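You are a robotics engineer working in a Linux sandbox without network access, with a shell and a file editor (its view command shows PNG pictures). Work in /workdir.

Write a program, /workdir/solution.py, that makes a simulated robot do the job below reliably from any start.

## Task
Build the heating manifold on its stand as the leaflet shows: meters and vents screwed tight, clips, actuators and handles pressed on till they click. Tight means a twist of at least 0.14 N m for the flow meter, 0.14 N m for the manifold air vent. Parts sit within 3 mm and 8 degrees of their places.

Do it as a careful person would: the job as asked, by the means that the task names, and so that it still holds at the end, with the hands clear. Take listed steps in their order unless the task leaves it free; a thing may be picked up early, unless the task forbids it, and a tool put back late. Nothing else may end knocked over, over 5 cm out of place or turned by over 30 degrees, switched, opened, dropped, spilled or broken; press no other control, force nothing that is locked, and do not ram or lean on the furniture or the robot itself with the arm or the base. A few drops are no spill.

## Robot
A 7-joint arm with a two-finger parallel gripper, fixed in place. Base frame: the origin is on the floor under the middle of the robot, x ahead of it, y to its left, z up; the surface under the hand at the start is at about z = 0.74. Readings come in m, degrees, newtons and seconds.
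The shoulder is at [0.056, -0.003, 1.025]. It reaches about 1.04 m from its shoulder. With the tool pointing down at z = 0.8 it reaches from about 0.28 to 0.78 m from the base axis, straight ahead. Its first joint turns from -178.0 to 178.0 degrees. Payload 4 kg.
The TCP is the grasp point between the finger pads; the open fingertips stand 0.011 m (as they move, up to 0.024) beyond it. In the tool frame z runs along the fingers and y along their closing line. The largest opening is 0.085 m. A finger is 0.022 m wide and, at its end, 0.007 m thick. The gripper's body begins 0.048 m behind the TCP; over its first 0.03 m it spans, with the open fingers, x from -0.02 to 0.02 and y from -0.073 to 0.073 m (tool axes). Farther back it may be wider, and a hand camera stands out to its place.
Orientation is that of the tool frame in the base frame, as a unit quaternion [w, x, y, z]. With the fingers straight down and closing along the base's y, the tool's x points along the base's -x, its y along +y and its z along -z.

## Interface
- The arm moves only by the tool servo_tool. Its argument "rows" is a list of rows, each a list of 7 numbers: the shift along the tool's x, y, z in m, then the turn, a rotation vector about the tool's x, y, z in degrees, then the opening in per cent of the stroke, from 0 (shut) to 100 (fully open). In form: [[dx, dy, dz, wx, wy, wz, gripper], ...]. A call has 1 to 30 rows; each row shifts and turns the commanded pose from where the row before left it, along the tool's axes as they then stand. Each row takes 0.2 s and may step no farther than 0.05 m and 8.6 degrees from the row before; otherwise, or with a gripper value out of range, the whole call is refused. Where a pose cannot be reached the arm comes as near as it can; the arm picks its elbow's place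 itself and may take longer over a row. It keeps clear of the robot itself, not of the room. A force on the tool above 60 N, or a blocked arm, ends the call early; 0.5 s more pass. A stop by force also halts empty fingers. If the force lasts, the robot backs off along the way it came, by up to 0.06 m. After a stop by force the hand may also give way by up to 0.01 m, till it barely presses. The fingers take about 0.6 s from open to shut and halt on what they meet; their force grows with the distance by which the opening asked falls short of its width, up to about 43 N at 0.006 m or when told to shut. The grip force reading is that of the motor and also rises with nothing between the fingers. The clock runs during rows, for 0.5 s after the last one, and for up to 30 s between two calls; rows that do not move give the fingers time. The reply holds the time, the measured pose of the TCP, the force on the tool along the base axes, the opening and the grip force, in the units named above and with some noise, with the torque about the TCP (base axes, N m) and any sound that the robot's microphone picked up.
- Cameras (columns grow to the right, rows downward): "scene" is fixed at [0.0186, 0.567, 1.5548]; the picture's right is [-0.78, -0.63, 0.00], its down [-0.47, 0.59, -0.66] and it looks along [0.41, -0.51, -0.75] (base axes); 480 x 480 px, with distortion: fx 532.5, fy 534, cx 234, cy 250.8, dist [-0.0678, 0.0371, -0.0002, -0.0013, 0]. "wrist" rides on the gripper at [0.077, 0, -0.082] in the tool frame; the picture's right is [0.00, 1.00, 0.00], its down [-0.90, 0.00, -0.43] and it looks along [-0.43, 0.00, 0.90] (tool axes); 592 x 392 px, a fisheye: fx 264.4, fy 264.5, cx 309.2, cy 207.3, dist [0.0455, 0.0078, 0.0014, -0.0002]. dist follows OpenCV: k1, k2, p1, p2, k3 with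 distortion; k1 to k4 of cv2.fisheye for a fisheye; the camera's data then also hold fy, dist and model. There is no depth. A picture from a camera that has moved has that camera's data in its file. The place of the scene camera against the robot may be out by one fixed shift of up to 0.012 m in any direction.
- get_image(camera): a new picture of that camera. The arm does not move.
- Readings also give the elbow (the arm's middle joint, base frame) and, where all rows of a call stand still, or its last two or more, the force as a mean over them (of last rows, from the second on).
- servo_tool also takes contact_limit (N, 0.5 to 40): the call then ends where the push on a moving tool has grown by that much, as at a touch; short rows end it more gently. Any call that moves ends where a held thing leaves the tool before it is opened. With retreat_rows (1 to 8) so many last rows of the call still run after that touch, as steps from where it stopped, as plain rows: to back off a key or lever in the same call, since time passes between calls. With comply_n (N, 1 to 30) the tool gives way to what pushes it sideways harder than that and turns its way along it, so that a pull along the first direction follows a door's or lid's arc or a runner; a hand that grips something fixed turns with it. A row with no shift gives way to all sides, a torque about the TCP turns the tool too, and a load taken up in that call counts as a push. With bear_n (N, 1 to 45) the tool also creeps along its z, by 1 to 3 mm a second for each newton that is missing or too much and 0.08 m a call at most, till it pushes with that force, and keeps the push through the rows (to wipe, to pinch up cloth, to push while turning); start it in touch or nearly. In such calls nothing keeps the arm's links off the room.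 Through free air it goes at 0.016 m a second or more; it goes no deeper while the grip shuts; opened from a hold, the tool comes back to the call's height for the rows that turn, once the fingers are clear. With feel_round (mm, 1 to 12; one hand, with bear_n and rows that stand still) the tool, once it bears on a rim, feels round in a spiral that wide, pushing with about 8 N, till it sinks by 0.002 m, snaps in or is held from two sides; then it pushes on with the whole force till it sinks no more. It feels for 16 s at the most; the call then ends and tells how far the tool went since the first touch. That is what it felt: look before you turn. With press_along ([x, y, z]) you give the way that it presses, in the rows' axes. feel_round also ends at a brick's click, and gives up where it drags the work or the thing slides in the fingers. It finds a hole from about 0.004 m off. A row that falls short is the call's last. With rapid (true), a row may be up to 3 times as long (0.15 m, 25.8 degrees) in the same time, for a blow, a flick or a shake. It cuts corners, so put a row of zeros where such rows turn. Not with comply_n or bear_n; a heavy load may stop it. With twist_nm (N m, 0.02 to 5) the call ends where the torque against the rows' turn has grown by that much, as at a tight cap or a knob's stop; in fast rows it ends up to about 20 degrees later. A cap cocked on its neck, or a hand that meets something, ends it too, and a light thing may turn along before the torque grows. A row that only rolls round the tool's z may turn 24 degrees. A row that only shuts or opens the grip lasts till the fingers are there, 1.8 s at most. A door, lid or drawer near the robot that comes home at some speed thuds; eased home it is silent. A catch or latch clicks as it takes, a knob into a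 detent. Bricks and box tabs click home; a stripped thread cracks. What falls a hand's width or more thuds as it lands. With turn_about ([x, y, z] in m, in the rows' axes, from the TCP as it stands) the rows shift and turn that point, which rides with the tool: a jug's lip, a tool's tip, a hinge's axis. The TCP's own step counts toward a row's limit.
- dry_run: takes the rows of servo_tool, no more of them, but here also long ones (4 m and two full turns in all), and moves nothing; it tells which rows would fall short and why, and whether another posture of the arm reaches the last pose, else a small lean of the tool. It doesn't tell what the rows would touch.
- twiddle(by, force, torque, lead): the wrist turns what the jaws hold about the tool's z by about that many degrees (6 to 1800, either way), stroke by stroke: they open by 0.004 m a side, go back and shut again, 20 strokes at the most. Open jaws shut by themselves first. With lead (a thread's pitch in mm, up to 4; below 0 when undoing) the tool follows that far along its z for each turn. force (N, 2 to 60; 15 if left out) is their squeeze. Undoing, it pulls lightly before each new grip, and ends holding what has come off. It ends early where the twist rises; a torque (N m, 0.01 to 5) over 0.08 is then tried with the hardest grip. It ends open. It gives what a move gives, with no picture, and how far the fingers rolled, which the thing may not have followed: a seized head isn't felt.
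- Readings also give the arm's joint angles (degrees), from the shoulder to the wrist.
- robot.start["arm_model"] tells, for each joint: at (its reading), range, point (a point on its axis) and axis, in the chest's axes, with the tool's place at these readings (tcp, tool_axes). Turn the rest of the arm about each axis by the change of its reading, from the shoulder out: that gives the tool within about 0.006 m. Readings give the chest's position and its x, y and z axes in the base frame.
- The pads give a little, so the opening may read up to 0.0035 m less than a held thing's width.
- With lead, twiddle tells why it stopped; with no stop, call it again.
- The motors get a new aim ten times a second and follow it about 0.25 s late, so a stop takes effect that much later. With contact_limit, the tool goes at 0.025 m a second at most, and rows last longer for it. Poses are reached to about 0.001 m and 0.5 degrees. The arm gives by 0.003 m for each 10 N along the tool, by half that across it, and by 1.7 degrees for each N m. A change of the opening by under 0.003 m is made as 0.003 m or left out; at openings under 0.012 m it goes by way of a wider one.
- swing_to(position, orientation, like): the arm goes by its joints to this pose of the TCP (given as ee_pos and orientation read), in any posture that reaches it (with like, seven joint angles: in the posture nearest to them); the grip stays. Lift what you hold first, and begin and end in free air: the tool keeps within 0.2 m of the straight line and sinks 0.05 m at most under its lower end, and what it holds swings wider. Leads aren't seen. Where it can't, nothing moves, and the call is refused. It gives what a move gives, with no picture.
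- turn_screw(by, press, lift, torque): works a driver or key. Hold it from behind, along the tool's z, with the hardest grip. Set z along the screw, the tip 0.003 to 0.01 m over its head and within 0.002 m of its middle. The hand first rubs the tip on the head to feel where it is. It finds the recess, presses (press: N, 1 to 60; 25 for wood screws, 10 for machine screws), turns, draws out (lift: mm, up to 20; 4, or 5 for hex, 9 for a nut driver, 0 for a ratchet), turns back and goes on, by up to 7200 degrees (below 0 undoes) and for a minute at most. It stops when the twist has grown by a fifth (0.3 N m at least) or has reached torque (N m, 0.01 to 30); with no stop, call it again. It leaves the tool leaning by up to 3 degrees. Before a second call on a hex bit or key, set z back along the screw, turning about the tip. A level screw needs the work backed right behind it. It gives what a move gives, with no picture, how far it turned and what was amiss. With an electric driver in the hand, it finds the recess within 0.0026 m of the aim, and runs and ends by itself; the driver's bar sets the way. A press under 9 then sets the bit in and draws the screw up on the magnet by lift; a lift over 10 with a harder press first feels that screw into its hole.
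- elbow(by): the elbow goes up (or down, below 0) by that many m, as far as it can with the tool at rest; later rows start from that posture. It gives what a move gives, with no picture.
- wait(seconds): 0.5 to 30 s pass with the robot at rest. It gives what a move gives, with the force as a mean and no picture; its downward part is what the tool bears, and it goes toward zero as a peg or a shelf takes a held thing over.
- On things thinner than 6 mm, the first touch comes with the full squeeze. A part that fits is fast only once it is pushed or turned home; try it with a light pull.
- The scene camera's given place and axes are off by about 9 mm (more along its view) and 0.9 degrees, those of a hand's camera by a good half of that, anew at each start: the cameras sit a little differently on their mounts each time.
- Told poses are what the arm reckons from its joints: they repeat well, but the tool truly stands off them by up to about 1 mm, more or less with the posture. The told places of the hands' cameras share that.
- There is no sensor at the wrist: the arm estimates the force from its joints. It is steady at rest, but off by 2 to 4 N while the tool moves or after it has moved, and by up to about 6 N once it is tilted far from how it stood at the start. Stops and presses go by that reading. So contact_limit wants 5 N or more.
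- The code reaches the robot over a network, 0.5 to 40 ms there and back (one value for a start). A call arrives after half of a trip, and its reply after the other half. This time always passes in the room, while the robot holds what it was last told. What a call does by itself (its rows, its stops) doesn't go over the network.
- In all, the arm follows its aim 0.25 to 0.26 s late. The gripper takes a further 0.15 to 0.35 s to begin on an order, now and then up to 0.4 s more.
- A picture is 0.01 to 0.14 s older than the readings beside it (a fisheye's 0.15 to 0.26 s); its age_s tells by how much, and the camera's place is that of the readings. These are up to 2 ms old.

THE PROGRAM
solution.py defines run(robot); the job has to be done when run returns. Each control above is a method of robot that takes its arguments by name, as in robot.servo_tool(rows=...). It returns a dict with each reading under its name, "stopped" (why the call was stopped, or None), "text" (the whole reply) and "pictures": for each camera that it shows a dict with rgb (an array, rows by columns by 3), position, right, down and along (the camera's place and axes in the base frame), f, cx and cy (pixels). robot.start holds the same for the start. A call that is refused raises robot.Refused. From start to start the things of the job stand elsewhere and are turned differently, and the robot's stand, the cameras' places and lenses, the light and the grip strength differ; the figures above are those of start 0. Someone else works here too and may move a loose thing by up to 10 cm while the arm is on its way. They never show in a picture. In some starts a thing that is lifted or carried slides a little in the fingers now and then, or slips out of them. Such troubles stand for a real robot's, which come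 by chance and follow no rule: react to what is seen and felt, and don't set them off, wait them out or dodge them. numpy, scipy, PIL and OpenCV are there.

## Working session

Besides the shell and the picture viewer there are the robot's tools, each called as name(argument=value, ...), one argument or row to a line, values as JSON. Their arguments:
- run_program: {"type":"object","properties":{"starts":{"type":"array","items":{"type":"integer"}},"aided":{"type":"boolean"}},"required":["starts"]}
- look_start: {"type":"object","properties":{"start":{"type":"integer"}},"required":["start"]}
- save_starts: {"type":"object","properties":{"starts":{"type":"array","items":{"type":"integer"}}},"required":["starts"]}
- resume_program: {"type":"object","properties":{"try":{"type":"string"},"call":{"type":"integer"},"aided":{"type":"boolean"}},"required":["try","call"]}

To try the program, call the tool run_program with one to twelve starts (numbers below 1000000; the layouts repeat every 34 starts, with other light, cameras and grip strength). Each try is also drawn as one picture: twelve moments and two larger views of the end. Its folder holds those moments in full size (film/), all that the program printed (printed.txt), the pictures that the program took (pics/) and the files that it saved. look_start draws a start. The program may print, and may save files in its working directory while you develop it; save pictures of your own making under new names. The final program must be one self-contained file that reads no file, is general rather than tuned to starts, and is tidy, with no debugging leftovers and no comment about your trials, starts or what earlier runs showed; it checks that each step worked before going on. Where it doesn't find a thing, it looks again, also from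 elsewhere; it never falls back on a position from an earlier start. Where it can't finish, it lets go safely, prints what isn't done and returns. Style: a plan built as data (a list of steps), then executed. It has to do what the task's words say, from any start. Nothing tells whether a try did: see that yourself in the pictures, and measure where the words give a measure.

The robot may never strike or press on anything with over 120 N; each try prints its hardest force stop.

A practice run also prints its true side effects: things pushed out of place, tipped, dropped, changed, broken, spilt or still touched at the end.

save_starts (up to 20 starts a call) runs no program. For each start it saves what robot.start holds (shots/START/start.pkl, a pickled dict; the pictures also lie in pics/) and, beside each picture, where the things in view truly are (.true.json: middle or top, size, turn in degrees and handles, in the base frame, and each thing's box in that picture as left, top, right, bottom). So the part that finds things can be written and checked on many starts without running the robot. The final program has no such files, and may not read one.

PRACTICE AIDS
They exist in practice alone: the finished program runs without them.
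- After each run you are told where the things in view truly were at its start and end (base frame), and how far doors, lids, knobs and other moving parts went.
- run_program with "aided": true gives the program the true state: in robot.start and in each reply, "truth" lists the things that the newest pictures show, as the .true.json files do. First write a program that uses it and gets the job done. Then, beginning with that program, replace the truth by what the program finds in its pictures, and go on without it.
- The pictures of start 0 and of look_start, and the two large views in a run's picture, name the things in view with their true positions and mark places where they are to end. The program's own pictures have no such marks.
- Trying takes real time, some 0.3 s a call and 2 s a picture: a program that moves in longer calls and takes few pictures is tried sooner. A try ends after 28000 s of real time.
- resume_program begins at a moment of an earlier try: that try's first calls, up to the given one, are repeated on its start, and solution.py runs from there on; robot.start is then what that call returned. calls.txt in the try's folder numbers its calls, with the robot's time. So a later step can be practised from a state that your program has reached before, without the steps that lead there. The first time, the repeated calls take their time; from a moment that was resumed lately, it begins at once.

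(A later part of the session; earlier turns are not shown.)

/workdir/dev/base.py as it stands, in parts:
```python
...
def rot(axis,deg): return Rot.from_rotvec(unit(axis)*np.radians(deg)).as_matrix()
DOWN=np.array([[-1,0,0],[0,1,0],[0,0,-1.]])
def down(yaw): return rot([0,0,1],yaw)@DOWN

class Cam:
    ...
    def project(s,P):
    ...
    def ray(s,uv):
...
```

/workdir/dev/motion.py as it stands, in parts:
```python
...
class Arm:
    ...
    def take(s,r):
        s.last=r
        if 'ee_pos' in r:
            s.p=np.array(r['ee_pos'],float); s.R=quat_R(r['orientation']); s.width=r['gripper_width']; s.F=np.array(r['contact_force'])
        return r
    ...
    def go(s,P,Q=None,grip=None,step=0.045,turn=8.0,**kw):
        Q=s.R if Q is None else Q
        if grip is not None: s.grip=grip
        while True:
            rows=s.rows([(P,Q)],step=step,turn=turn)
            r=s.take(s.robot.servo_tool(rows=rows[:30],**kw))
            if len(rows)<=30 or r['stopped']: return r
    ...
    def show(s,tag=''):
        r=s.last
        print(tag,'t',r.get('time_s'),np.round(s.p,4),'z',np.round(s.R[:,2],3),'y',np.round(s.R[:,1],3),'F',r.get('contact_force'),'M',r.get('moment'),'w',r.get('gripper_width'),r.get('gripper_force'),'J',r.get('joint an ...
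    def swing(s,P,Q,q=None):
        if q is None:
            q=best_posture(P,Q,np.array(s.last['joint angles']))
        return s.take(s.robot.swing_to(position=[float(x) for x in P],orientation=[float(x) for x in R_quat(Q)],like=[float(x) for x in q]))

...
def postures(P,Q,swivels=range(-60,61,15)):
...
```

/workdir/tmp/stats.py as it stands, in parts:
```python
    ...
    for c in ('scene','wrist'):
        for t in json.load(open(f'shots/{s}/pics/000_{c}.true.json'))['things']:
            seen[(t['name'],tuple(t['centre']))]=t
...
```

```bash
cd /workdir; cat > dev/tools.py <<'E'
import sys; sys.path.insert(0,'/workdir')
from dev.base import *
np.set_printoptions(precision=4,suppress=True,linewidth=170)
def sheet(ims,cols,fn='/workdir/tmp/m.png',scale=1.0,labels=None):
    ims=[np.ascontiguousarray(i) for i in ims]
    if scale!=1: ims=[cv2.resize(i,None,fx=scale,fy=scale,interpolation=cv2.INTER_CUBIC if scale>1 else cv2.INTER_AREA) for i in ims]
    ims=[np.dstack([i]*3) if i.ndim==2 else i.copy() for i in ims]
    h=max(i.shape[0] for i in ims); w=max(i.shape[1] for i in ims)
    rows=(len(ims)+cols-1)//cols; out=np.zeros((rows*h,cols*w,3),np.uint8)
    for k,i in enumerate(ims):
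        if labels is not None: cv2.putText(i,str(labels[k]),(3,14),0,0.5,(255,255,0),1,cv2.LINE_AA)
        out[k//cols*h:k//cols*h+i.shape[0],k%cols*w:k%cols*w+i.shape[1]]=i
    cv2.imwrite(fn,out[...,::-1])
E
python3 -c "
from dev.tools import *
D=pickle.load(open('runs/006_start3/D.pkl','rb'))
for i,d in enumerate(D): print(i,d['tag'],d['p'],d['w'],end='; ')
idx=[7,9,10,11,14,16,19,20,22]
sheet([D[i]['pic']['rgb'] for i in idx],3,labels=idx)
"
```

```text
0 cal [ 0.5301 -0.0402  0.9999] 0.0851; 1 cal [ 0.5303 -0.0392  0.9996] 0.0851; 2 cal [ 0.5298 -0.0406  1.0011] 0.0851; 3 cal [ 0.5301 -0.0398  0.9998] 0.0851; 4 cal [ 0.5298 -0.0404  0.9998] 0.0851; 5 cal [ 0.5304 -0.0397  0.9989] 0.0851; 6 cal [ 0.5294 -0.04    1.0006] 0.0851; 7 grip [ 0.5297 -0.0398  1.0009] 0.0851; 8 grip [ 0.5297 -0.0398  1.0001] 0.0513; 9 grip [ 0.5298 -0.0399  1.0001] 0.0253; 10 grip [ 0.5301 -0.0407  1.0001] 0.0; 11 stand [ 0.45   -0.1288  0.9302] 0.0851; 12 stand [0.4499 0.0293 0.9299] 0.0851; 13 stand [0.5803 0.03   0.9297] 0.0851; 14 stand [ 0.5796 -0.1302  0.9301] 0.0851; 15 stand [ 0.5002 -0.2101  0.9303] 0.0851; 16 stand [0.4997 0.0693 0.9293] 0.0851; 17 stand [0.6006 0.0701 0.9294] 0.0851; 18 stand [ 0.6005 -0.21    0.9312] 0.0851; 19 bar [0.2575 0.271  0.8781] 0.0851; 20 bar [0.2584 0.1402 0.8785] 0.0851; 21 bar [0.2588 0.0004 0.8775] 0.0851; 22 bar [ 0.258  -0.1105  0.8782] 0.0851; 23 bar [ 0.258  -0.2399  0.8777] 0.0851; 24 bar [ 0.2582 -0.3702  0.8772] 0.0851; 25 bar [ 0.393  -0.3702  0.8584] 0.0851; 26 bar [ 0.3916 -0.2406  0.8575] 0.0851; 27 bar [ 0.394  -0.1095  0.8578] 0.0851; 28 bar [ 0.3931 -0.0001  0.8584] 0.0851; 29 bar [0.3937 0.1396 0.8579] 0.0851; 30 bar [0.3937 0.2706 0.8581] 0.0851; 
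```

View /workdir/tmp/m.png

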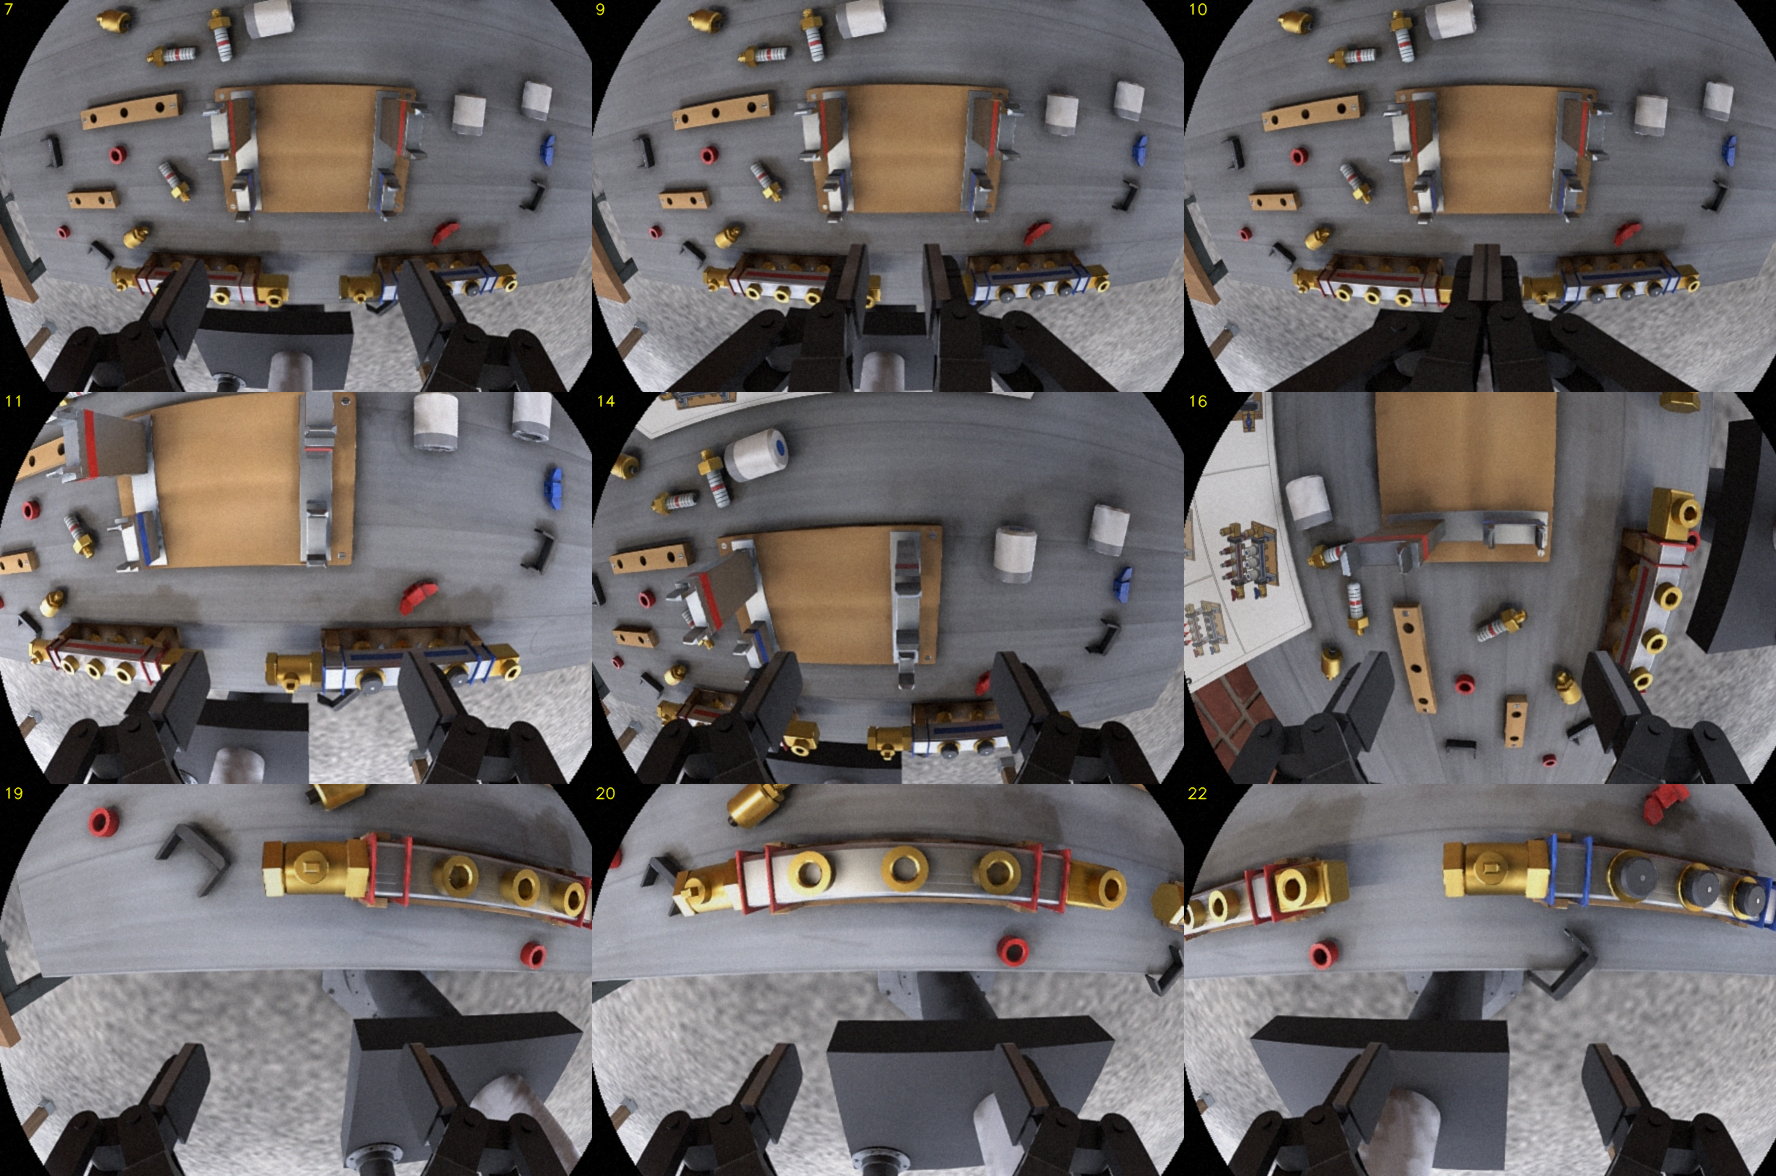

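```bash
cd /workdir; cat > dev/ba.py <<'E'
from dev.tools import *
from scipy.optimize import least_squares
import time
CAM_P=np.array([0.077,0,-0.082])
def mkcam(d,x):
    c=Cam(d['pic']); c.pos=c.pos+d['R']@x[:3]; c.R=d['R']@Rot.from_rotvec(x[3:6]).as_matrix()@d['R'].T@c.R; return c
def ortho(c,centre,half,res,z,R=None):
    nx,ny=int(2*half[0]/res),int(2*half[1]/res)
    u,v=np.meshgrid((np.arange(nx)-(nx-1)/2)*res,(np.arange(ny)-(ny-1)/2)*res)
    R=np.array([[0,-1,0],[-1,0,0]]) if R is None else np.asarray(R)
    P=np.array([centre[0],centre[1],z])+u[...,None]*R[0]+v[...,None]*R[1]
    uv=c.project(P).astype(np.float32)
    return cv2.remap(c.rgb,uv[...,0],uv[...,1],cv2.INTER_CUBIC),uv,P
def validmask(c):
    h,w=c.rgb.shape[:2]; v,u=np.mgrid[:h,:w]
    m=(np.hypot(u-c.cx,v-c.cy)<300)&(u>3)&(u<w-4)&(v>3)&(v<h-4)
    m&=~((v>235)&(np.abs(u-c.cx)>60))
    return m.astype(np.uint8)
def tracks(D,x,centre,z=0.745,res=0.001,half=(0.3,0.25)):
    O=[]
    for d in D:
        c=mkcam(d,x); im,uv,P=ortho(c,centre,half,res,z)
        m=cv2.remap(validmask(c),uv[...,0],uv[...,1],cv2.INTER_NEAREST)
        r=P-c.pos; m&=(np.hypot(r[...,0],r[...,1])<1.0*-r[...,2]).astype(np.uint8)
        g=cv2.GaussianBlur(cv2.cvtColor(im,cv2.COLOR_RGB2GRAY),(0,0),0.8)
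        O.append((g,cv2.erode(m,np.ones((13,13),np.uint8)),uv))
    T=[]
    lk=dict(winSize=(13,13),maxLevel=2,criteria=(3,30,0.01))
    for i,(g,m,uv) in enumerate(O):
        p=cv2.goodFeaturesToTrack(g,120,0.02,8,mask=m,blockSize=5)
        if p is None: continue
        obs={i:(p[:,0],np.ones(len(p),bool))}
        for j,(g2,m2,_) in enumerate(O):
            if j==i: continue
            q,st,e=cv2.calcOpticalFlowPyrLK(g,g2,p,None,**lk); b,st2,_=cv2.calcOpticalFlowPyrLK(g2,g,q,None,**lk)
            ok=(st[:,0]==1)&(st2[:,0]==1)&(np.linalg.norm(b-p,axis=2)[:,0]<0.3)&(cv2.remap(m2,q,None,cv2.INTER_NEAREST)[:,0]>0)
            for k in np.nonzero(ok)[0]:
                a=cv2.getRectSubPix(g,(13,13),tuple(p[k,0]));b_=cv2.getRectSubPix(g2,(13,13),tuple(q[k,0]))
                ok[k]=cv2.matchTemplate(a,b_,cv2.TM_CCOEFF_NORMED)[0,0]>0.9
            obs[j]=(q[:,0],ok)
        U=np.stack([cv2.remap(O[j][2],obs[j][0][:,None],None,cv2.INTER_LINEAR)[:,0] for j in range(len(O))],1)
        W=np.stack([obs[j][1] for j in range(len(O))],1)
        k=W.sum(1)>=3; T.append((U[k],W[k]))
    return np.concatenate([t[0] for t in T]),np.concatenate([t[1] for t in T])
def solve(D,U,W,x0,prior=True):
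    base=[Cam(d['pic']) for d in D]; rays=np.stack([c.ray(U[:,j])@d['R'] for j,(c,d) in enumerate(zip(base,D))],1)
    Rs=np.array([d['R'] for d in D]); C0=np.array([c.pos for c in base]); W=W.copy()
    def tri(x,W):
        r=np.einsum('jab,njb->nja',Rs@Rot.from_rotvec(x[3:6]).as_matrix(),rays); C=C0+Rs@x[:3]
        M=(np.eye(3)-r[...,None]*r[...,None,:])
        Mw=M*W[...,None,None]
        X=np.linalg.solve(Mw.sum(1)+1e-9*np.eye(3),np.einsum('njab,jb->na',Mw,C)[...,None])[...,0]
        d=X[:,None]-C
        return np.einsum('njab,njb->nja',M,d)/np.linalg.norm(d,axis=-1,keepdims=True)*264,X
    x=x0.copy()
    for thr in (3,1.2,0.7):
        f=lambda x:np.concatenate([tri(x,W)[0][W].ravel(),x[:3]/0.01,x[3:]/0.02])
        x=least_squares(f,x,loss='soft_l1',f_scale=0.3,x_scale=0.001).x
        e,X=tri(x,W); e=np.linalg.norm(e,axis=-1); W&=e<thr; W&=(W.sum(1)>=3)[:,None]
    k=W.any(1)
    return x,X[k],e[W],[np.median(e[W[:,j],j]) if W[:,j].any() else -1 for j in range(len(D))]
def calib(D,centre=(0.55,-0.04)):
    x=np.zeros(6)
    for it in range(2):
        U,W=tracks(D,x,centre); x,X,e,pe=solve(D,U,W,x)
    print('t mm',(x[:3]*1000).round(2),'r deg',np.degrees(x[3:]).round(3),len(X),np.median(e).round(3),'z',np.percentile(X[:,2],[5,25,50]))
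    return x
if __name__=='__main__':
    D=pickle.load(open('runs/006_start3/D.pkl','rb'))
    for idx in ([0,1,2,3,4,5,6],[0,2,4,6,11,13,15,17],[1,3,5,12,14,16,18],list(range(8))+list(range(11,19))):
        t=time.time(); calib([D[i] for i in idx]); print(time.time()-t)
E
python3 -m dev.ba
```

```text
t mm [0.12 4.03 2.87] r deg [ 0.155 -0.105 -0.119] 129 0.297 z [0.7402 0.7444 0.7484]
0.8693079948425293
t mm [-2.66  3.27  0.01] r deg [ 0.011 -0.07   0.198] 70 0.266 z [0.7543 0.7581 0.7605]
0.8246088027954102
t mm [-2.55  3.9  -0.68] r deg [ 0.154 -0.055  0.071] 61 0.282 z [0.7558 0.758  0.7601]
0.6345977783203125
t mm [-3.08  3.55  4.06] r deg [0.05  0.025 0.202] 408 0.278 z [0.7503 0.7535 0.7565]
2.5819249153137207
```

```bash
cd /workdir; cat > dev/e3.py <<'E'
def run(robot):
    a=Arm(robot); D=[]
    def snap(tag,cam='wrist'):
        a.take(robot.wait(seconds=0.5))
        p=robot.get_image(camera=cam)['pictures'][cam]
        D.append(dict(tag=tag,pic=p,p=a.p,R=a.R,J=a.last['joint angles'],w=a.width))
        pickle.dump(D,open('D.pkl','wb'))
    sc=Cam(robot.start['pictures']['scene'])
    P=sc.pos+sc.R[:,2]*0.58+np.array([0,0,-0.07])
    az=np.degrees(np.arctan2(sc.R[1,2],sc.R[0,2])); print(P,az)
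    # hand seen square on: tool z along the picture's down
    R0=np.array([np.cross(sc.R[:,0],sc.R[:,1]),sc.R[:,0],sc.R[:,1]]).T; R0[:,0]=np.cross(R0[:,1],R0[:,2])
    P=sc.pos+sc.R[:,2]*0.5+sc.R[:,1]*0.13
    for roll,g in ((0,100),(0,50),(0,25),(0,0),(90,100),(180,100)):
        Q=R0@rot([0,0,1],roll)
        try: a.swing(P,Q)
        except Exception as e: print(e); continue
        a.go(P,Q,grip=g); snap('hand','scene'); a.show()
E
cat dev/base.py dev/motion.py dev/e3.py > solution.py; python3 -c "
exec(open('solution.py').read())
for s in range(34):
  sc=Cam(pickle.load(open(f'shots/{s}/start.pkl','rb'))['pictures']['scene'])
  R0=np.array([np.cross(sc.R[:,0],sc.R[:,1]),sc.R[:,0],sc.R[:,1]]).T; R0[:,0]=np.cross(R0[:,1],R0[:,2])
  P=sc.pos+sc.R[:,2]*0.5+sc.R[:,1]*0.13
  print(s,sc.pos.round(2),sc.fx,P.round(2),[sum(m>3 for q,sw,m in postures(P,R0@rot([0,0,1],r))) for r in (0,90,180)])
"
```

```text
0 [0.02 0.57 1.55] 532.5 [0.16 0.39 1.09] [np.int64(28), np.int64(26), np.int64(28)]
1 [-0.04 -1.    1.78] 609.6 [ 0.1  -0.77  1.34] [0, 0, 0]
2 [0.27 0.7  1.65] 481.5 [0.32 0.5  1.17] [np.int64(28), np.int64(19), np.int64(28)]
3 [-0.1   1.03  1.6 ] 584.9 [0.04 0.72 1.21] [np.int64(32), np.int64(32), np.int64(32)]
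4 [-0.81  0.66  1.68] 609.6 [-0.51  0.58  1.27] [0, 0, 0]
5 [-0.08  1.33  2.23] 609.6 [0.02 1.12 1.77] [0, 0, 0]
6 [-0.11 -1.04  2.23] 609.6 [-0.   -0.88  1.75] [0, 0, 0]
7 [ 0.27 -0.79  1.5 ] 536.4 [ 0.35 -0.5   1.07] [np.int64(28), np.int64(23), np.int64(28)]
8 [0.29 0.85 1.56] 460.6 [0.37 0.6  1.12] [np.int64(32), np.int64(26), np.int64(32)]
9 [-0.15  0.66  1.49] 549.9 [0.08 0.44 1.08] [np.int64(27), np.int64(26), np.int64(27)]
10 [0.1  0.78 1.46] 497.1 [0.25 0.53 1.04] [np.int64(34), np.int64(33), np.int64(34)]
11 [-0.17  0.84  1.64] 609.6 [0.02 0.58 1.24] [np.int64(32), np.int64(32), np.int64(32)]
12 [-0.35  0.67  1.62] 418.6 [-0.13  0.59  1.16] [np.int64(32), np.int64(23), np.int64(32)]
13 [-0.1   0.79  1.54] 510.6 [0.09 0.56 1.12] [np.int64(32), np.int64(24), np.int64(32)]
14 [-0.07  0.49  1.55] 478.9 [0.12 0.33 1.09] [np.int64(28), np.int64(26), np.int64(28)]
15 [0.15 0.88 1.78] 432.2 [0.22 0.72 1.29] [np.int64(32), np.int64(32), np.int64(32)]
16 [0.07 0.62 1.74] 504.6 [0.21 0.49 1.26] [np.int64(21), np.int64(16), np.int64(21)]
17 [ 0.04 -0.82  1.94] 609.6 [ 0.16 -0.68  1.46] [0, 0, 0]
18 [0.23 0.65 1.64] 443.8 [0.28 0.47 1.16] [np.int64(32), np.int64(30), np.int64(32)]
19 [ 0.03 -0.86  1.78] 609.6 [ 0.16 -0.64  1.33] [np.int64(32), np.int64(32), np.int64(32)]
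20 [ 0.61 -0.38  1.68] 508.5 [ 0.56 -0.19  1.2 ] [np.int64(28), np.int64(23), np.int64(28)]
21 [ 0.68 -0.14  1.71] 533.5 [ 0.62 -0.02  1.21] [np.int64(22), np.int64(17), np.int64(22)]
22 [0.2  0.75 1.58] 488.4 [0.25 0.53 1.12] [np.int64(28), np.int64(19), np.int64(28)]
23 [0.22 0.82 1.46] 463.4 [0.29 0.53 1.04] [np.int64(28), np.int64(24), np.int64(28)]
24 [ 0.83 -0.44  1.57] 456.7 [ 0.71 -0.21  1.13] [np.int64(34), np.int64(30), np.int64(34)]
25 [0.02 0.42 1.74] 406.0 [0.1  0.31 1.24] [np.int64(22), np.int64(18), np.int64(22)]
26 [-0.16 -1.06  1.76] 609.6 [ 0.02 -0.82  1.34] [0, 0, 0]
27 [-0.19  0.66  1.6 ] 447.3 [-0.01  0.56  1.12] [np.int64(34), np.int64(32), np.int64(34)]
28 [-0.4   0.47  1.62] 495.2 [-0.18  0.44  1.16] [np.int64(28), np.int64(25), np.int64(28)]
29 [ 0.53 -0.72  1.74] 609.6 [ 0.49 -0.41  1.32] [np.int64(30), np.int64(30), np.int64(30)]
30 [0.52 0.28 1.76] 431.1 [0.49 0.11 1.27] [np.int64(22), np.int64(19), np.int64(22)]
31 [-0.2   0.45  1.7 ] 495.8 [-0.02  0.43  1.22] [np.int64(22), np.int64(18), np.int64(22)]
32 [-0.    0.45  1.65] 457.5 [0.15 0.3  1.18] [np.int64(22), np.int64(20), np.int64(22)]
33 [-0.71  0.47  1.67] 609.6 [-0.39  0.44  1.27] [np.int64(32), np.int64(32), np.int64(32)]
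```

run_program(
  starts=[7],
)

```text
start 7: the program ran to its end; ended at 32 s after 24 calls; force stops 0; side effects: none; picture: runs/007_start7/film.png
truly, at the start (base frame, m): flow bar middle [0.449, 0.08, 0.785], turned -168.0 degrees; return bar middle [0.335, -0.138, 0.782], turned -90.0 degrees; red lock ring middle [0.57, 0.426, 0.747], turned 56.0 degrees; red lock ring middle [0.539, 0.188, 0.747], turned -81.0 degrees; red lock ring middle [0.277, 0.248, 0.747], turned -15.0 degrees; saddle clip middle [0.496, 0.559, 0.748], turned -1.0 degrees; saddle clip middle [0.462, 0.27, 0.748], turned 92.0 degrees; saddle clip middle [0.622, -0.172, 0.748], turned 77.0 degrees; saddle clip middle [0.425, -0.216, 0.748], turned 60.0 degrees; flow meter middle [0.453, 0.186, 0.754], turned 19.0 degrees; valve actuator middle [0.678, 0.111, 0.76], turned 94.0 degrees; flow meter middle [0.643, 0.362, 0.751], turned 123.0 degrees; valve actuator middle [0.657, -0.333, 0.76], turned -71.0 degrees; flow meter middle [0.63, -0.057, 0.753], turned -140.0 degrees; valve actuator middle [0.549, -0.122, 0.76], turned 172.0 degrees; manifold air vent middle [0.421, 0.449, 0.754], turned 42.0 degrees
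truly, at the end (base frame, m): flow bar middle [0.449, 0.08, 0.785], turned -168.0 degrees; return bar middle [0.335, -0.138, 0.782], turned -90.0 degrees; red lock ring middle [0.277, 0.248, 0.747], turned -15.0 degrees; saddle clip middle [0.496, 0.559, 0.748], turned -1.0 degrees; saddle clip middle [0.462, 0.27, 0.748], turned 92.0 degrees; saddle clip middle [0.622, -0.172, 0.748], turned 77.0 degrees; saddle clip middle [0.425, -0.216, 0.748], turned 60.0 degrees; valve actuator middle [0.678, 0.111, 0.76], turned 94.0 degrees; valve actuator middle [0.657, -0.333, 0.76], turned -71.0 degrees; flow meter middle [0.63, -0.057, 0.753], turned -140.0 degrees; valve actuator middle [0.549, -0.122, 0.76], turned 172.0 degrees; manifold air vent middle [0.421, 0.449, 0.754], turned 42.0 degrees; red butterfly handle middle [0.591, -0.251, 0.748], turned -102.0 degrees; manifold air vent middle [0.66, 0.196, 0.754], turned 122.0 degrees; blue butterfly handle middle [0.612, -0.411, 0.748], turned 24.0 degrees
[ 0.39393123 -0.36413052  1.05183875] 73.69296196810612
 t 9.2 [ 0.3531 -0.5033  1.0733] z [-0.181 -0.616 -0.767] y [ 0.959 -0.284  0.002] F [-0.7, 0.1, -1.9] M [-0.11, -0.05, 0.16] w 0.0852 0.0 J [-41.1, 23.9, 1.3, 84.4, 41.4, 59.5, 97.8] None ['mean force: [-0.61, 0.11, -1.92]']
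 t 12.2 [ 0.3534 -0.5031  1.0738] z [-0.18  -0.623 -0.761] y [ 0.96  -0.28   0.002] F [-2.0, 0.7, -2.5] M [-0.35, -0.21, 0.22] w 0.0423 0.1 J [-40.8, 23.7, 1.5, 85.0, 42.1, 58.9, 97.3] None ['mean force: [-2.04, 0.76, -2.38]']
 t 15.1 [ 0.3534 -0.5032  1.0739] z [-0.177 -0.617 -0.767] y [ 0.96  -0.279  0.003] F [-1.1, 1.1, -2.7] M [-0.37, -0.16, 0.17] w 0.0216 0.0 J [-41.2, 23.7, 1.3, 84.6, 41.5, 59.2, 98.0] None ['mean force: [-1.13, 1.08, -2.64]']
 t 18.1 [ 0.3525 -0.5034  1.0744] z [-0.186 -0.621 -0.761] y [ 0.96  -0.28  -0.006] F [-1.5, 1.3, -2.2] M [-0.36, -0.17, 0.11] w 0.0 37.6 J [-40.8, 23.8, 1.5, 84.6, 42.1, 59.5, 97.8] None ['mean force: [-1.43, 1.23, -2.16]']
 t 25.5 [ 0.3543 -0.5025  1.0739] z [-0.18  -0.618 -0.766] y [-0.217 -0.734  0.643] F [-0.8, 0.7, -1.9] M [-0.4, -0.07, 0.2] w 0.0852 0.0 J [-41.9, 23.8, 0.0, 84.5, 42.2, 59.7, 7.4] None ['mean force: [-0.72, 0.62, -1.91]']
 t 32.4 [ 0.3534 -0.5031  1.0747] z [-0.178 -0.617 -0.766] y [-0.96   0.279 -0.002] F [-2.6, -0.3, -2.8] M [-0.36, -0.2, 0.13] w 0.0852 0.0 J [-40.0, 23.7, 3.0, 84.5, 40.7, 59.0, -81.3] None ['mean force: [-2.55, -0.45, -2.75]']
```

```bash
cd /workdir; python3 -c "
from dev.tools import *
D=pickle.load(open('runs/007_start7/D.pkl','rb'))
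ims=[]
for d in D:
    c=Cam(d['pic']); R=d['R']
    # plane through the TCP facing the camera
    k=0 if abs(R[:,0]@c.R[:,2])<0.5 else 1
    u,v=np.meshgrid(np.arange(-0.13,0.13,0.0005),np.arange(-0.25,0.04,0.0005))
    P=d['p']+u[...,None]*R[:,k]+v[...,None]*R[:,2]
    uv=c.project(P).astype(np.float32); im=cv2.remap(c.rgb,uv[...,0],uv[...,1],cv2.INTER_CUBIC)
    im=(255*(im/255.)**0.6).astype(np.uint8)
    for x in range(-12,13,2): cv2.line(im,(260+x*20,0),(260+x*20,580),(0,255,0) if x==0 else (0,120,255),1) if x%4==0 else 0
    for z in range(-24,4,4): cv2.line(im,(0,500+z*20),(520,500+z*20),(0,255,0) if z==0 else (0,120,255),1)
    ims.append(im)
sheet(ims,3)
"
```

```text
(no output)
```

View /workdir/tmp/m.png

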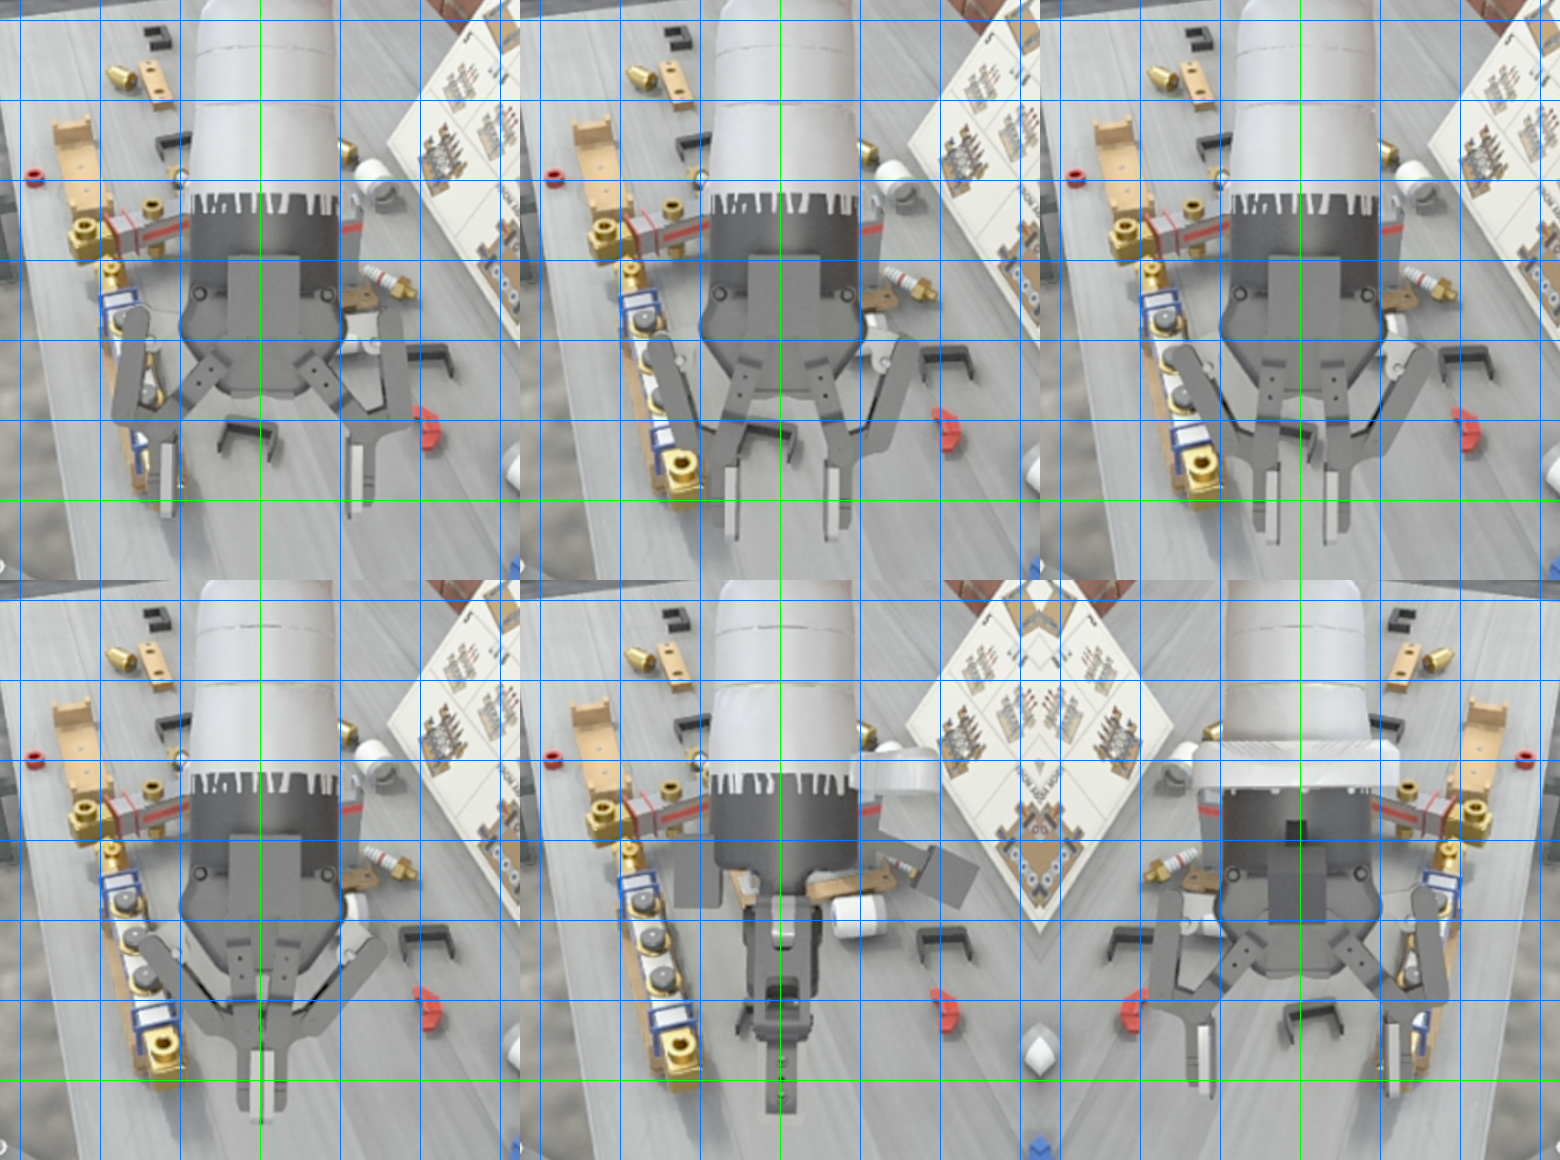

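```bash
cd /workdir
cat > dev/e4.py <<'E'
def run(robot):
    a=Arm(robot); D=[]
    def snap(tag,cam='wrist'):
        a.take(robot.wait(seconds=0.5))
        p=robot.get_image(camera=cam)['pictures'][cam]
        D.append(dict(tag=tag,pic=p,p=a.p,R=a.R,J=a.last['joint angles'],w=a.width))
        pickle.dump(D,open('D.pkl','wb'))
    c=np.array([0.53,-0.05,0.95])
    for yaw in (45,135,225,315):
        a.swing(c,down(yaw)); snap('roll')
    for yaw in (270,180,90):
      for tilt in (-25,25):
        R=rot([0,0,1],yaw)@rot([0,1,0],tilt)@DOWN
        a.swing(np.array([0.53,-0.05,0.75])-R[:,2]*0.22,R); snap('tilt')
    for dx,dy in ((-.1,-.1),(-.1,.1),(.06,.1),(.06,-.1)):
        a.swing(c+[dx,dy,0.02],down(180)); snap('shift')
    # stand close-ups
    for cp,yaw in (([0.485,0.035,0.97],150),([0.485,-0.135,0.97],210),([0.585,0.035,1.0],180),([0.585,-0.135,1.0],180)):
        R=down(yaw); a.go(a.p*[1,1,0]+[0,0,0.95],R); a.go(np.array(cp)-R@CAM_P+[0,0,0.01],R); snap('stand')
    for tgt,yaw,tilt,d in (([0.485,0.035,0.80],270,20,0.13),([0.585,0.035,0.85],270,20,0.13),([0.485,-0.135,0.80],90,20,0.13),([0.585,-0.135,0.85],90,20,0.13)):
        R=rot([0,0,1],yaw)@rot([0,1,0],-tilt)@DOWN
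        cp=np.array(tgt)+R[:,0]*[1,1,0]*d; cp[2]=0.955
        a.go(a.p*[1,1,0]+[0,0,1.0]); a.swing(cp-R@CAM_P+[0,0,0.1],R); a.go(cp-R@CAM_P,R); snap('standside'); a.show()
    a.go(a.p*[1,1,0]+[0,0,1.0])
    for tag,xy,yaws in (('meter',(0.489,0.149),(270,)),('meter',(0.66,0.13),(270,225)),('vent',(0.723,0.214),(270,180)),('clip',(0.553,0.4),(180,270)),('ring',(0.395,0.444),(200,)),('holder',(0.472,0.325),(200,)),('holder',(0.604,0.214),(270,)),
                   ('act',(0.62,-0.363),(180,90)),('blue',(0.571,-0.459),(180,90)),('red',(0.427,-0.285),(180,90)),('clip',(0.466,-0.422),(90,))):
        for yaw in yaws:
            R=down(yaw)
            for off in (0,0.08):
                cp=np.array([*xy,0.895 if tag in('red',) else 0.885])+R[:,0]*off
                P=cp-R@CAM_P
                if tag=='red': P[2]=0.85
                a.go(a.p*[1,1,0]+[0,0,0.93 if off==0 else P[2]])
                if off==0: a.swing(P*[1,1,0]+[0,0,0.95],R)
                r=a.go(P,R); snap(tag)
                if r['stopped']: a.show(tag)
E
sed -i 's/if tag==.red.: P\[2\]=0.85/if tag=="red": P[2]=0.85/' dev/e4.py; cat dev/base.py dev/motion.py dev/e4.py > solution.py
```

```text
(no output)
```

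run_program(
  starts=[3],
)

```text
start 3: the program crashed; ended at 33 s after 18 calls; force stops 0; side effects: none; picture: runs/008_start3/film.png
truly, at the start (base frame, m): flow bar middle [0.335, 0.142, 0.782], turned -90.0 degrees; return bar middle [0.335, -0.238, 0.782], turned -90.0 degrees; red lock ring middle [0.535, 0.243, 0.747], turned -87.0 degrees; red lock ring middle [0.395, 0.444, 0.747], turned -52.0 degrees; red lock ring middle [0.273, 0.042, 0.747], turned -9.0 degrees; saddle clip middle [0.348, 0.358, 0.748], turned -46.0 degrees; saddle clip middle [0.553, 0.4, 0.748], turned -95.0 degrees; saddle clip middle [0.466, -0.422, 0.748], turned -103.0 degrees; saddle clip middle [0.258, -0.172, 0.748], turned -162.0 degrees; flow meter middle [0.66, 0.13, 0.751], turned -3.0 degrees; valve actuator middle [0.62, -0.363, 0.76], turned -2.0 degrees; flow meter middle [0.675, 0.062, 0.751], turned -81.0 degrees; valve actuator middle [0.688, 0.001, 0.76], turned -82.0 degrees; flow meter middle [0.489, 0.149, 0.751], turned 124.0 degrees; valve actuator middle [0.586, -0.248, 0.76], turned 1.0 degrees; manifold air vent middle [0.723, 0.214, 0.754], turned 65.0 degrees
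truly, at the end (base frame, m): flow bar middle [0.335, 0.142, 0.782], turned -90.0 degrees; return bar middle [0.335, -0.238, 0.782], turned -90.0 degrees; red lock ring middle [0.535, 0.243, 0.747], turned -87.0 degrees; red lock ring middle [0.395, 0.444, 0.747], turned -52.0 degrees; red lock ring middle [0.273, 0.042, 0.747], turned -9.0 degrees; saddle clip middle [0.348, 0.358, 0.748], turned -46.0 degrees; saddle clip middle [0.553, 0.4, 0.748], turned -95.0 degrees; saddle clip middle [0.466, -0.422, 0.748], turned -103.0 degrees; saddle clip middle [0.258, -0.172, 0.748], turned -162.0 degrees; flow meter middle [0.66, 0.13, 0.751], turned -3.0 degrees; valve actuator middle [0.62, -0.363, 0.76], turned -2.0 degrees; flow meter middle [0.675, 0.062, 0.751], turned -81.0 degrees; valve actuator middle [0.688, 0.001, 0.76], turned -82.0 degrees; flow meter middle [0.489, 0.149, 0.751], turned 124.0 degrees; valve actuator middle [0.586, -0.248, 0.76], turned 1.0 degrees; manifold air vent middle [0.723, 0.214, 0.754], turned 65.0 degrees
Traceback (most recent call last):
  File "solution.py", line 121, in run
    a.swing(np.array([0.53,-0.05,0.75])-R[:,2]*0.22,R); snap('tilt')
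    ~~~~~~~^^^^^^^^^^^^^^^^^^^^^^^^^^^^^^^^^^^^^^^^^^^
  File "solution.py", line 82, in swing
    q=best_posture(P,Q,np.array(s.last['joint angles']))
  File "solution.py", line 107, in best_posture
    return min(c,key=lambda x:x[0])[1]
           ~~~^^^^^^^^^^^^^^^^^^^^^
ValueError: min() iterable argument is empty
```

```bash
cd /workdir; python3 - <<'E'
import json,numpy as np
L=[]
for s in range(34):
    seen={}
    for c in ('scene','wrist'):
        for t in json.load(open(f'shots/{s}/pics/000_{c}.true.json'))['things']: seen[(t['name'],tuple(t['centre']))]=t
    for t in seen.values(): L.append((round(float(np.hypot(t['centre'][0]-0.06,t['centre'][1])),3),s,t['name'],t['centre'],t['tilt']))
L.sort()
for l in L[:6]+L[-22:]: print(l)
print([ (l[1],l[2],l[3],l[4]) for l in L if (l[2]=='flow meter' and l[4]!=97) or (l[2]=='saddle clip' and l[4]!=90)])
s=open('dev/e4.py').read()
s=s.replace("        a.swing(np.array([0.53,-0.05,0.75])-R[:,2]*0.22,R); snap('tilt')","        a.swing(np.array([0.53-0.1*(yaw==180),-0.05,0.75])-R[:,2]*0.22,R); snap('tilt')")
s=s.replace("                if off==0: a.swing(P*[1,1,0]+[0,0,0.95],R)","                try:\n                    if off==0: a.swing(P*[1,1,0]+[0,0,0.95],R)\n                except Exception as e: print(tag,e); break")
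open('dev/e4.py','w').write(s)
E
cat dev/base.py dev/motion.py dev/e4.py > solution.py
```

```text
(0.212, 26, 'saddle clip', [0.224, 0.134, 0.748], 90)
(0.217, 3, 'red lock ring', [0.273, 0.042, 0.747], 0)
(0.237, 32, 'flow meter', [0.257, 0.131, 0.749], 104)
(0.243, 26, 'flow bar', [0.285, 0.092, 0.782], 0)
(0.247, 11, 'saddle clip', [0.279, -0.114, 0.748], 90)
(0.26, 23, 'saddle clip', [0.283, 0.133, 0.748], 90)
(0.783, 4, 'flow meter', [0.285, 0.75, 0.751], 97)
(0.784, 14, 'manifold air vent', [0.786, 0.296, 0.754], 90)
(0.785, 30, 'valve actuator', [0.125, -0.782, 0.76], 90)
(0.795, 25, 'valve actuator', [0.757, -0.382, 0.76], 90)
(0.801, 12, 'saddle clip', [0.817, 0.261, 0.748], 90)
(0.803, 21, 'flow meter', [0.273, 0.774, 0.751], 97)
(0.805, 26, 'saddle clip', [0.66, -0.537, 0.748], 90)
(0.805, 31, 'red lock ring', [0.434, 0.713, 0.747], 0)
(0.811, 27, 'manifold air vent', [0.324, 0.767, 0.754], 90)
(0.814, 8, 'saddle clip', [0.777, 0.386, 0.748], 90)
(0.82, 24, 'valve actuator', [0.88, 0.002, 0.76], 90)
(0.823, 31, 'red lock ring', [0.397, 0.751, 0.747], 0)
(0.827, 33, 'saddle clip', [0.88, 0.111, 0.748], 90)
(0.829, 8, 'manifold air vent', [0.661, 0.571, 0.754], 90)
(0.834, 5, 'manifold air vent', [0.691, 0.545, 0.754], 90)
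(0.834, 8, 'flow meter', [0.74, 0.482, 0.751], 97)
(0.838, 16, 'manifold air vent', [0.695, 0.547, 0.754], 90)
(0.846, 8, 'valve actuator', [0.876, -0.225, 0.76], 90)
(0.857, 15, 'red lock ring', [0.603, 0.663, 0.747], 0)
(0.873, 31, 'red lock ring', [0.506, 0.751, 0.747], 0)
(0.884, 5, 'red lock ring', [0.548, 0.737, 0.747], 0)
(0.902, 15, 'flow meter', [0.507, 0.783, 0.751], 97)
[(32, 'flow meter', [0.257, 0.131, 0.749], 104), (16, 'flow meter', [0.431, 0.099, 0.754], 84), (24, 'flow meter', [0.339, 0.333, 0.754], 85), (7, 'flow meter', [0.453, 0.186, 0.754], 82), (28, 'flow meter', [0.272, 0.409, 0.754], 86), (26, 'flow meter', [0.537, 0.035, 0.754], 82), (24, 'flow meter', [0.364, 0.41, 0.754], 82), (19, 'flow meter', [0.558, -0.146, 0.754], 85), (23, 'flow meter', [0.464, 0.345, 0.776], 0), (7, 'flow meter', [0.63, -0.057, 0.753], 85), (29, 'saddle clip', [0.455, 0.492, 0.758], 0), (8, 'flow meter', [0.718, 0.174, 0.755], 82)]
```

run_program(
  starts=[3],
)

```text
start 3: the program ran to its end; ended at 310 s after 232 calls; force stops 0; side effects: none; picture: runs/009_start3/film.png
truly, at the start (base frame, m): flow bar middle [0.335, 0.142, 0.782], turned -90.0 degrees; return bar middle [0.335, -0.238, 0.782], turned -90.0 degrees; red lock ring middle [0.535, 0.243, 0.747], turned -87.0 degrees; red lock ring middle [0.395, 0.444, 0.747], turned -52.0 degrees; red lock ring middle [0.273, 0.042, 0.747], turned -9.0 degrees; saddle clip middle [0.348, 0.358, 0.748], turned -46.0 degrees; saddle clip middle [0.553, 0.4, 0.748], turned -95.0 degrees; saddle clip middle [0.466, -0.422, 0.748], turned -103.0 degrees; saddle clip middle [0.258, -0.172, 0.748], turned -162.0 degrees; flow meter middle [0.66, 0.13, 0.751], turned -3.0 degrees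; valve actuator middle [0.62, -0.363, 0.76], turned -2.0 degrees; flow meter middle [0.675, 0.062, 0.751], turned -81.0 degrees; valve actuator middle [0.688, 0.001, 0.76], turned -82.0 degrees; flow meter middle [0.489, 0.149, 0.751], turned 124.0 degrees; valve actuator middle [0.586, -0.248, 0.76], turned 1.0 degrees; manifold air vent middle [0.723, 0.214, 0.754], turned 65.0 degrees
truly, at the end (base frame, m): flow bar middle [0.335, 0.142, 0.782], turned -90.0 degrees; return bar middle [0.335, -0.238, 0.782], turned -90.0 degrees; red lock ring middle [0.535, 0.243, 0.747], turned -87.0 degrees; red lock ring middle [0.395, 0.444, 0.747], turned -52.0 degrees; red lock ring middle [0.273, 0.042, 0.747], turned -9.0 degrees; saddle clip middle [0.348, 0.358, 0.748], turned -46.0 degrees; saddle clip middle [0.553, 0.4, 0.748], turned -95.0 degrees; saddle clip middle [0.466, -0.422, 0.748], turned -103.0 degrees; saddle clip middle [0.258, -0.172, 0.748], turned -162.0 degrees; flow meter middle [0.66, 0.13, 0.751], turned -3.0 degrees; valve actuator middle [0.62, -0.363, 0.76], turned -2.0 degrees; flow meter middle [0.675, 0.062, 0.751], turned -81.0 degrees; valve actuator middle [0.688, 0.001, 0.76], turned -82.0 degrees; flow meter middle [0.489, 0.149, 0.751], turned 124.0 degrees; valve actuator middle [0.586, -0.248, 0.76], turned 1.0 degrees; manifold air vent middle [0.723, 0.214, 0.754], turned 65.0 degrees
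 t 100.2 [0.4855 0.0569 0.9036] z [ 0.003 -0.348 -0.938] y [1.    0.003 0.002] F [0.3, 0.7, 0.8] M [-0.09, -0.04, 0.03] w 0.0851 0.1 J [20.7, 29.8, -0.4, 98.7, 22.0, 60.8, 56.8] None ['mean force: [0.28, 0.62, 0.71]']
 t 105.2 [0.5849 0.057  0.9046] z [-0.002 -0.339 -0.941] y [ 1.    -0.004 -0.001] F [-0.6, 1.7, -0.2] M [-0.26, 0.02, 0.07] w 0.0851 0.0 J [16.5, 40.5, -0.8, 77.8, 20.8, 69.2, 63.9] None ['mean force: [-0.55, 1.56, -0.14]']
 t 115.3 [ 0.4849 -0.156   0.9045] z [ 0.001  0.345 -0.939] y [-1.     0.004  0.001] F [-0.2, -2.2, 3.1] M [0.27, 0.18, -0.14] w 0.0851 0.1 J [-31.2, 34.6, 1.2, 89.5, -19.1, 68.1, -49.0] None ['mean force: [-0.08, -2.08, 2.89]']
 t 120.4 [ 0.585  -0.1573  0.9049] z [-0.001  0.337 -0.941] y [-1.    -0.006 -0.001] F [2.2, -1.0, 2.0] M [-0.03, 0.43, -0.05] w 0.0851 0.0 J [-26.2, 45.2, 0.7, 68.2, -18.5, 76.6, -57.0] None ['mean force: [2.17, -0.93, 1.82]']
```

```bash
cd /workdir; python3 -c "
from dev.ba import *
D=pickle.load(open('runs/009_start3/D.pkl','rb'))
print([(i,d['tag']) for i,d in enumerate(D)])
for idx in (list(range(14)),[0,1,2,3,10,11,12,13],[0,2,4,5,8,9,10,12],[1,3,6,7,8,9,11,13],list(range(22))):
    x=calib([D[i] for i in idx],(0.53,-0.05))
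x=calib(D[:14],(0.53,-0.05)); np.save('tmp/x3.npy',x)
sheet([D[i]['pic']['rgb'] for i in range(14,22)],3,labels=range(14,22))
"
```

```text
[(0, 'roll'), (1, 'roll'), (2, 'roll'), (3, 'roll'), (4, 'tilt'), (5, 'tilt'), (6, 'tilt'), (7, 'tilt'), (8, 'tilt'), (9, 'tilt'), (10, 'shift'), (11, 'shift'), (12, 'shift'), (13, 'shift'), (14, 'stand'), (15, 'stand'), (16, 'stand'), (17, 'stand'), (18, 'standside'), (19, 'standside'), (20, 'standside'), (21, 'standside'), (22, 'meter'), (23, 'meter'), (24, 'meter'), (25, 'meter'), (26, 'meter'), (27, 'meter'), (28, 'vent'), (29, 'vent'), (30, 'vent'), (31, 'vent'), (32, 'clip'), (33, 'clip'), (34, 'clip'), (35, 'clip'), (36, 'ring'), (37, 'ring'), (38, 'holder'), (39, 'holder'), (40, 'holder'), (41, 'holder'), (42, 'act'), (43, 'act'), (44, 'act'), (45, 'act'), (46, 'blue'), (47, 'blue'), (48, 'blue'), (49, 'blue'), (50, 'red'), (51, 'red'), (52, 'red'), (53, 'red'), (54, 'clip'), (55, 'clip')]
t mm [-3.19  3.67  4.37] r deg [0.064 0.056 0.162] 130 0.268 z [0.7502 0.7538 0.7564]
t mm [-2.66  3.42 -0.69] r deg [ 0.043 -0.037  0.151] 39 0.229 z [0.756  0.7592 0.7606]
t mm [-2.29  3.64  4.89] r deg [ 0.07  -0.112  0.039] 35 0.232 z [0.7489 0.7553 0.7573]
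t mm [-3.43  3.53  4.01] r deg [0.024 0.105 0.131] 26 0.161 z [0.7527 0.7573 0.7577]
t mm [-3.17  3.16  4.64] r deg [-0.004  0.05   0.206] 262 0.297 z [0.7493 0.7528 0.7555]
t mm [-3.19  3.67  4.37] r deg [0.064 0.056 0.162] 130 0.268 z [0.7502 0.7538 0.7564]
```

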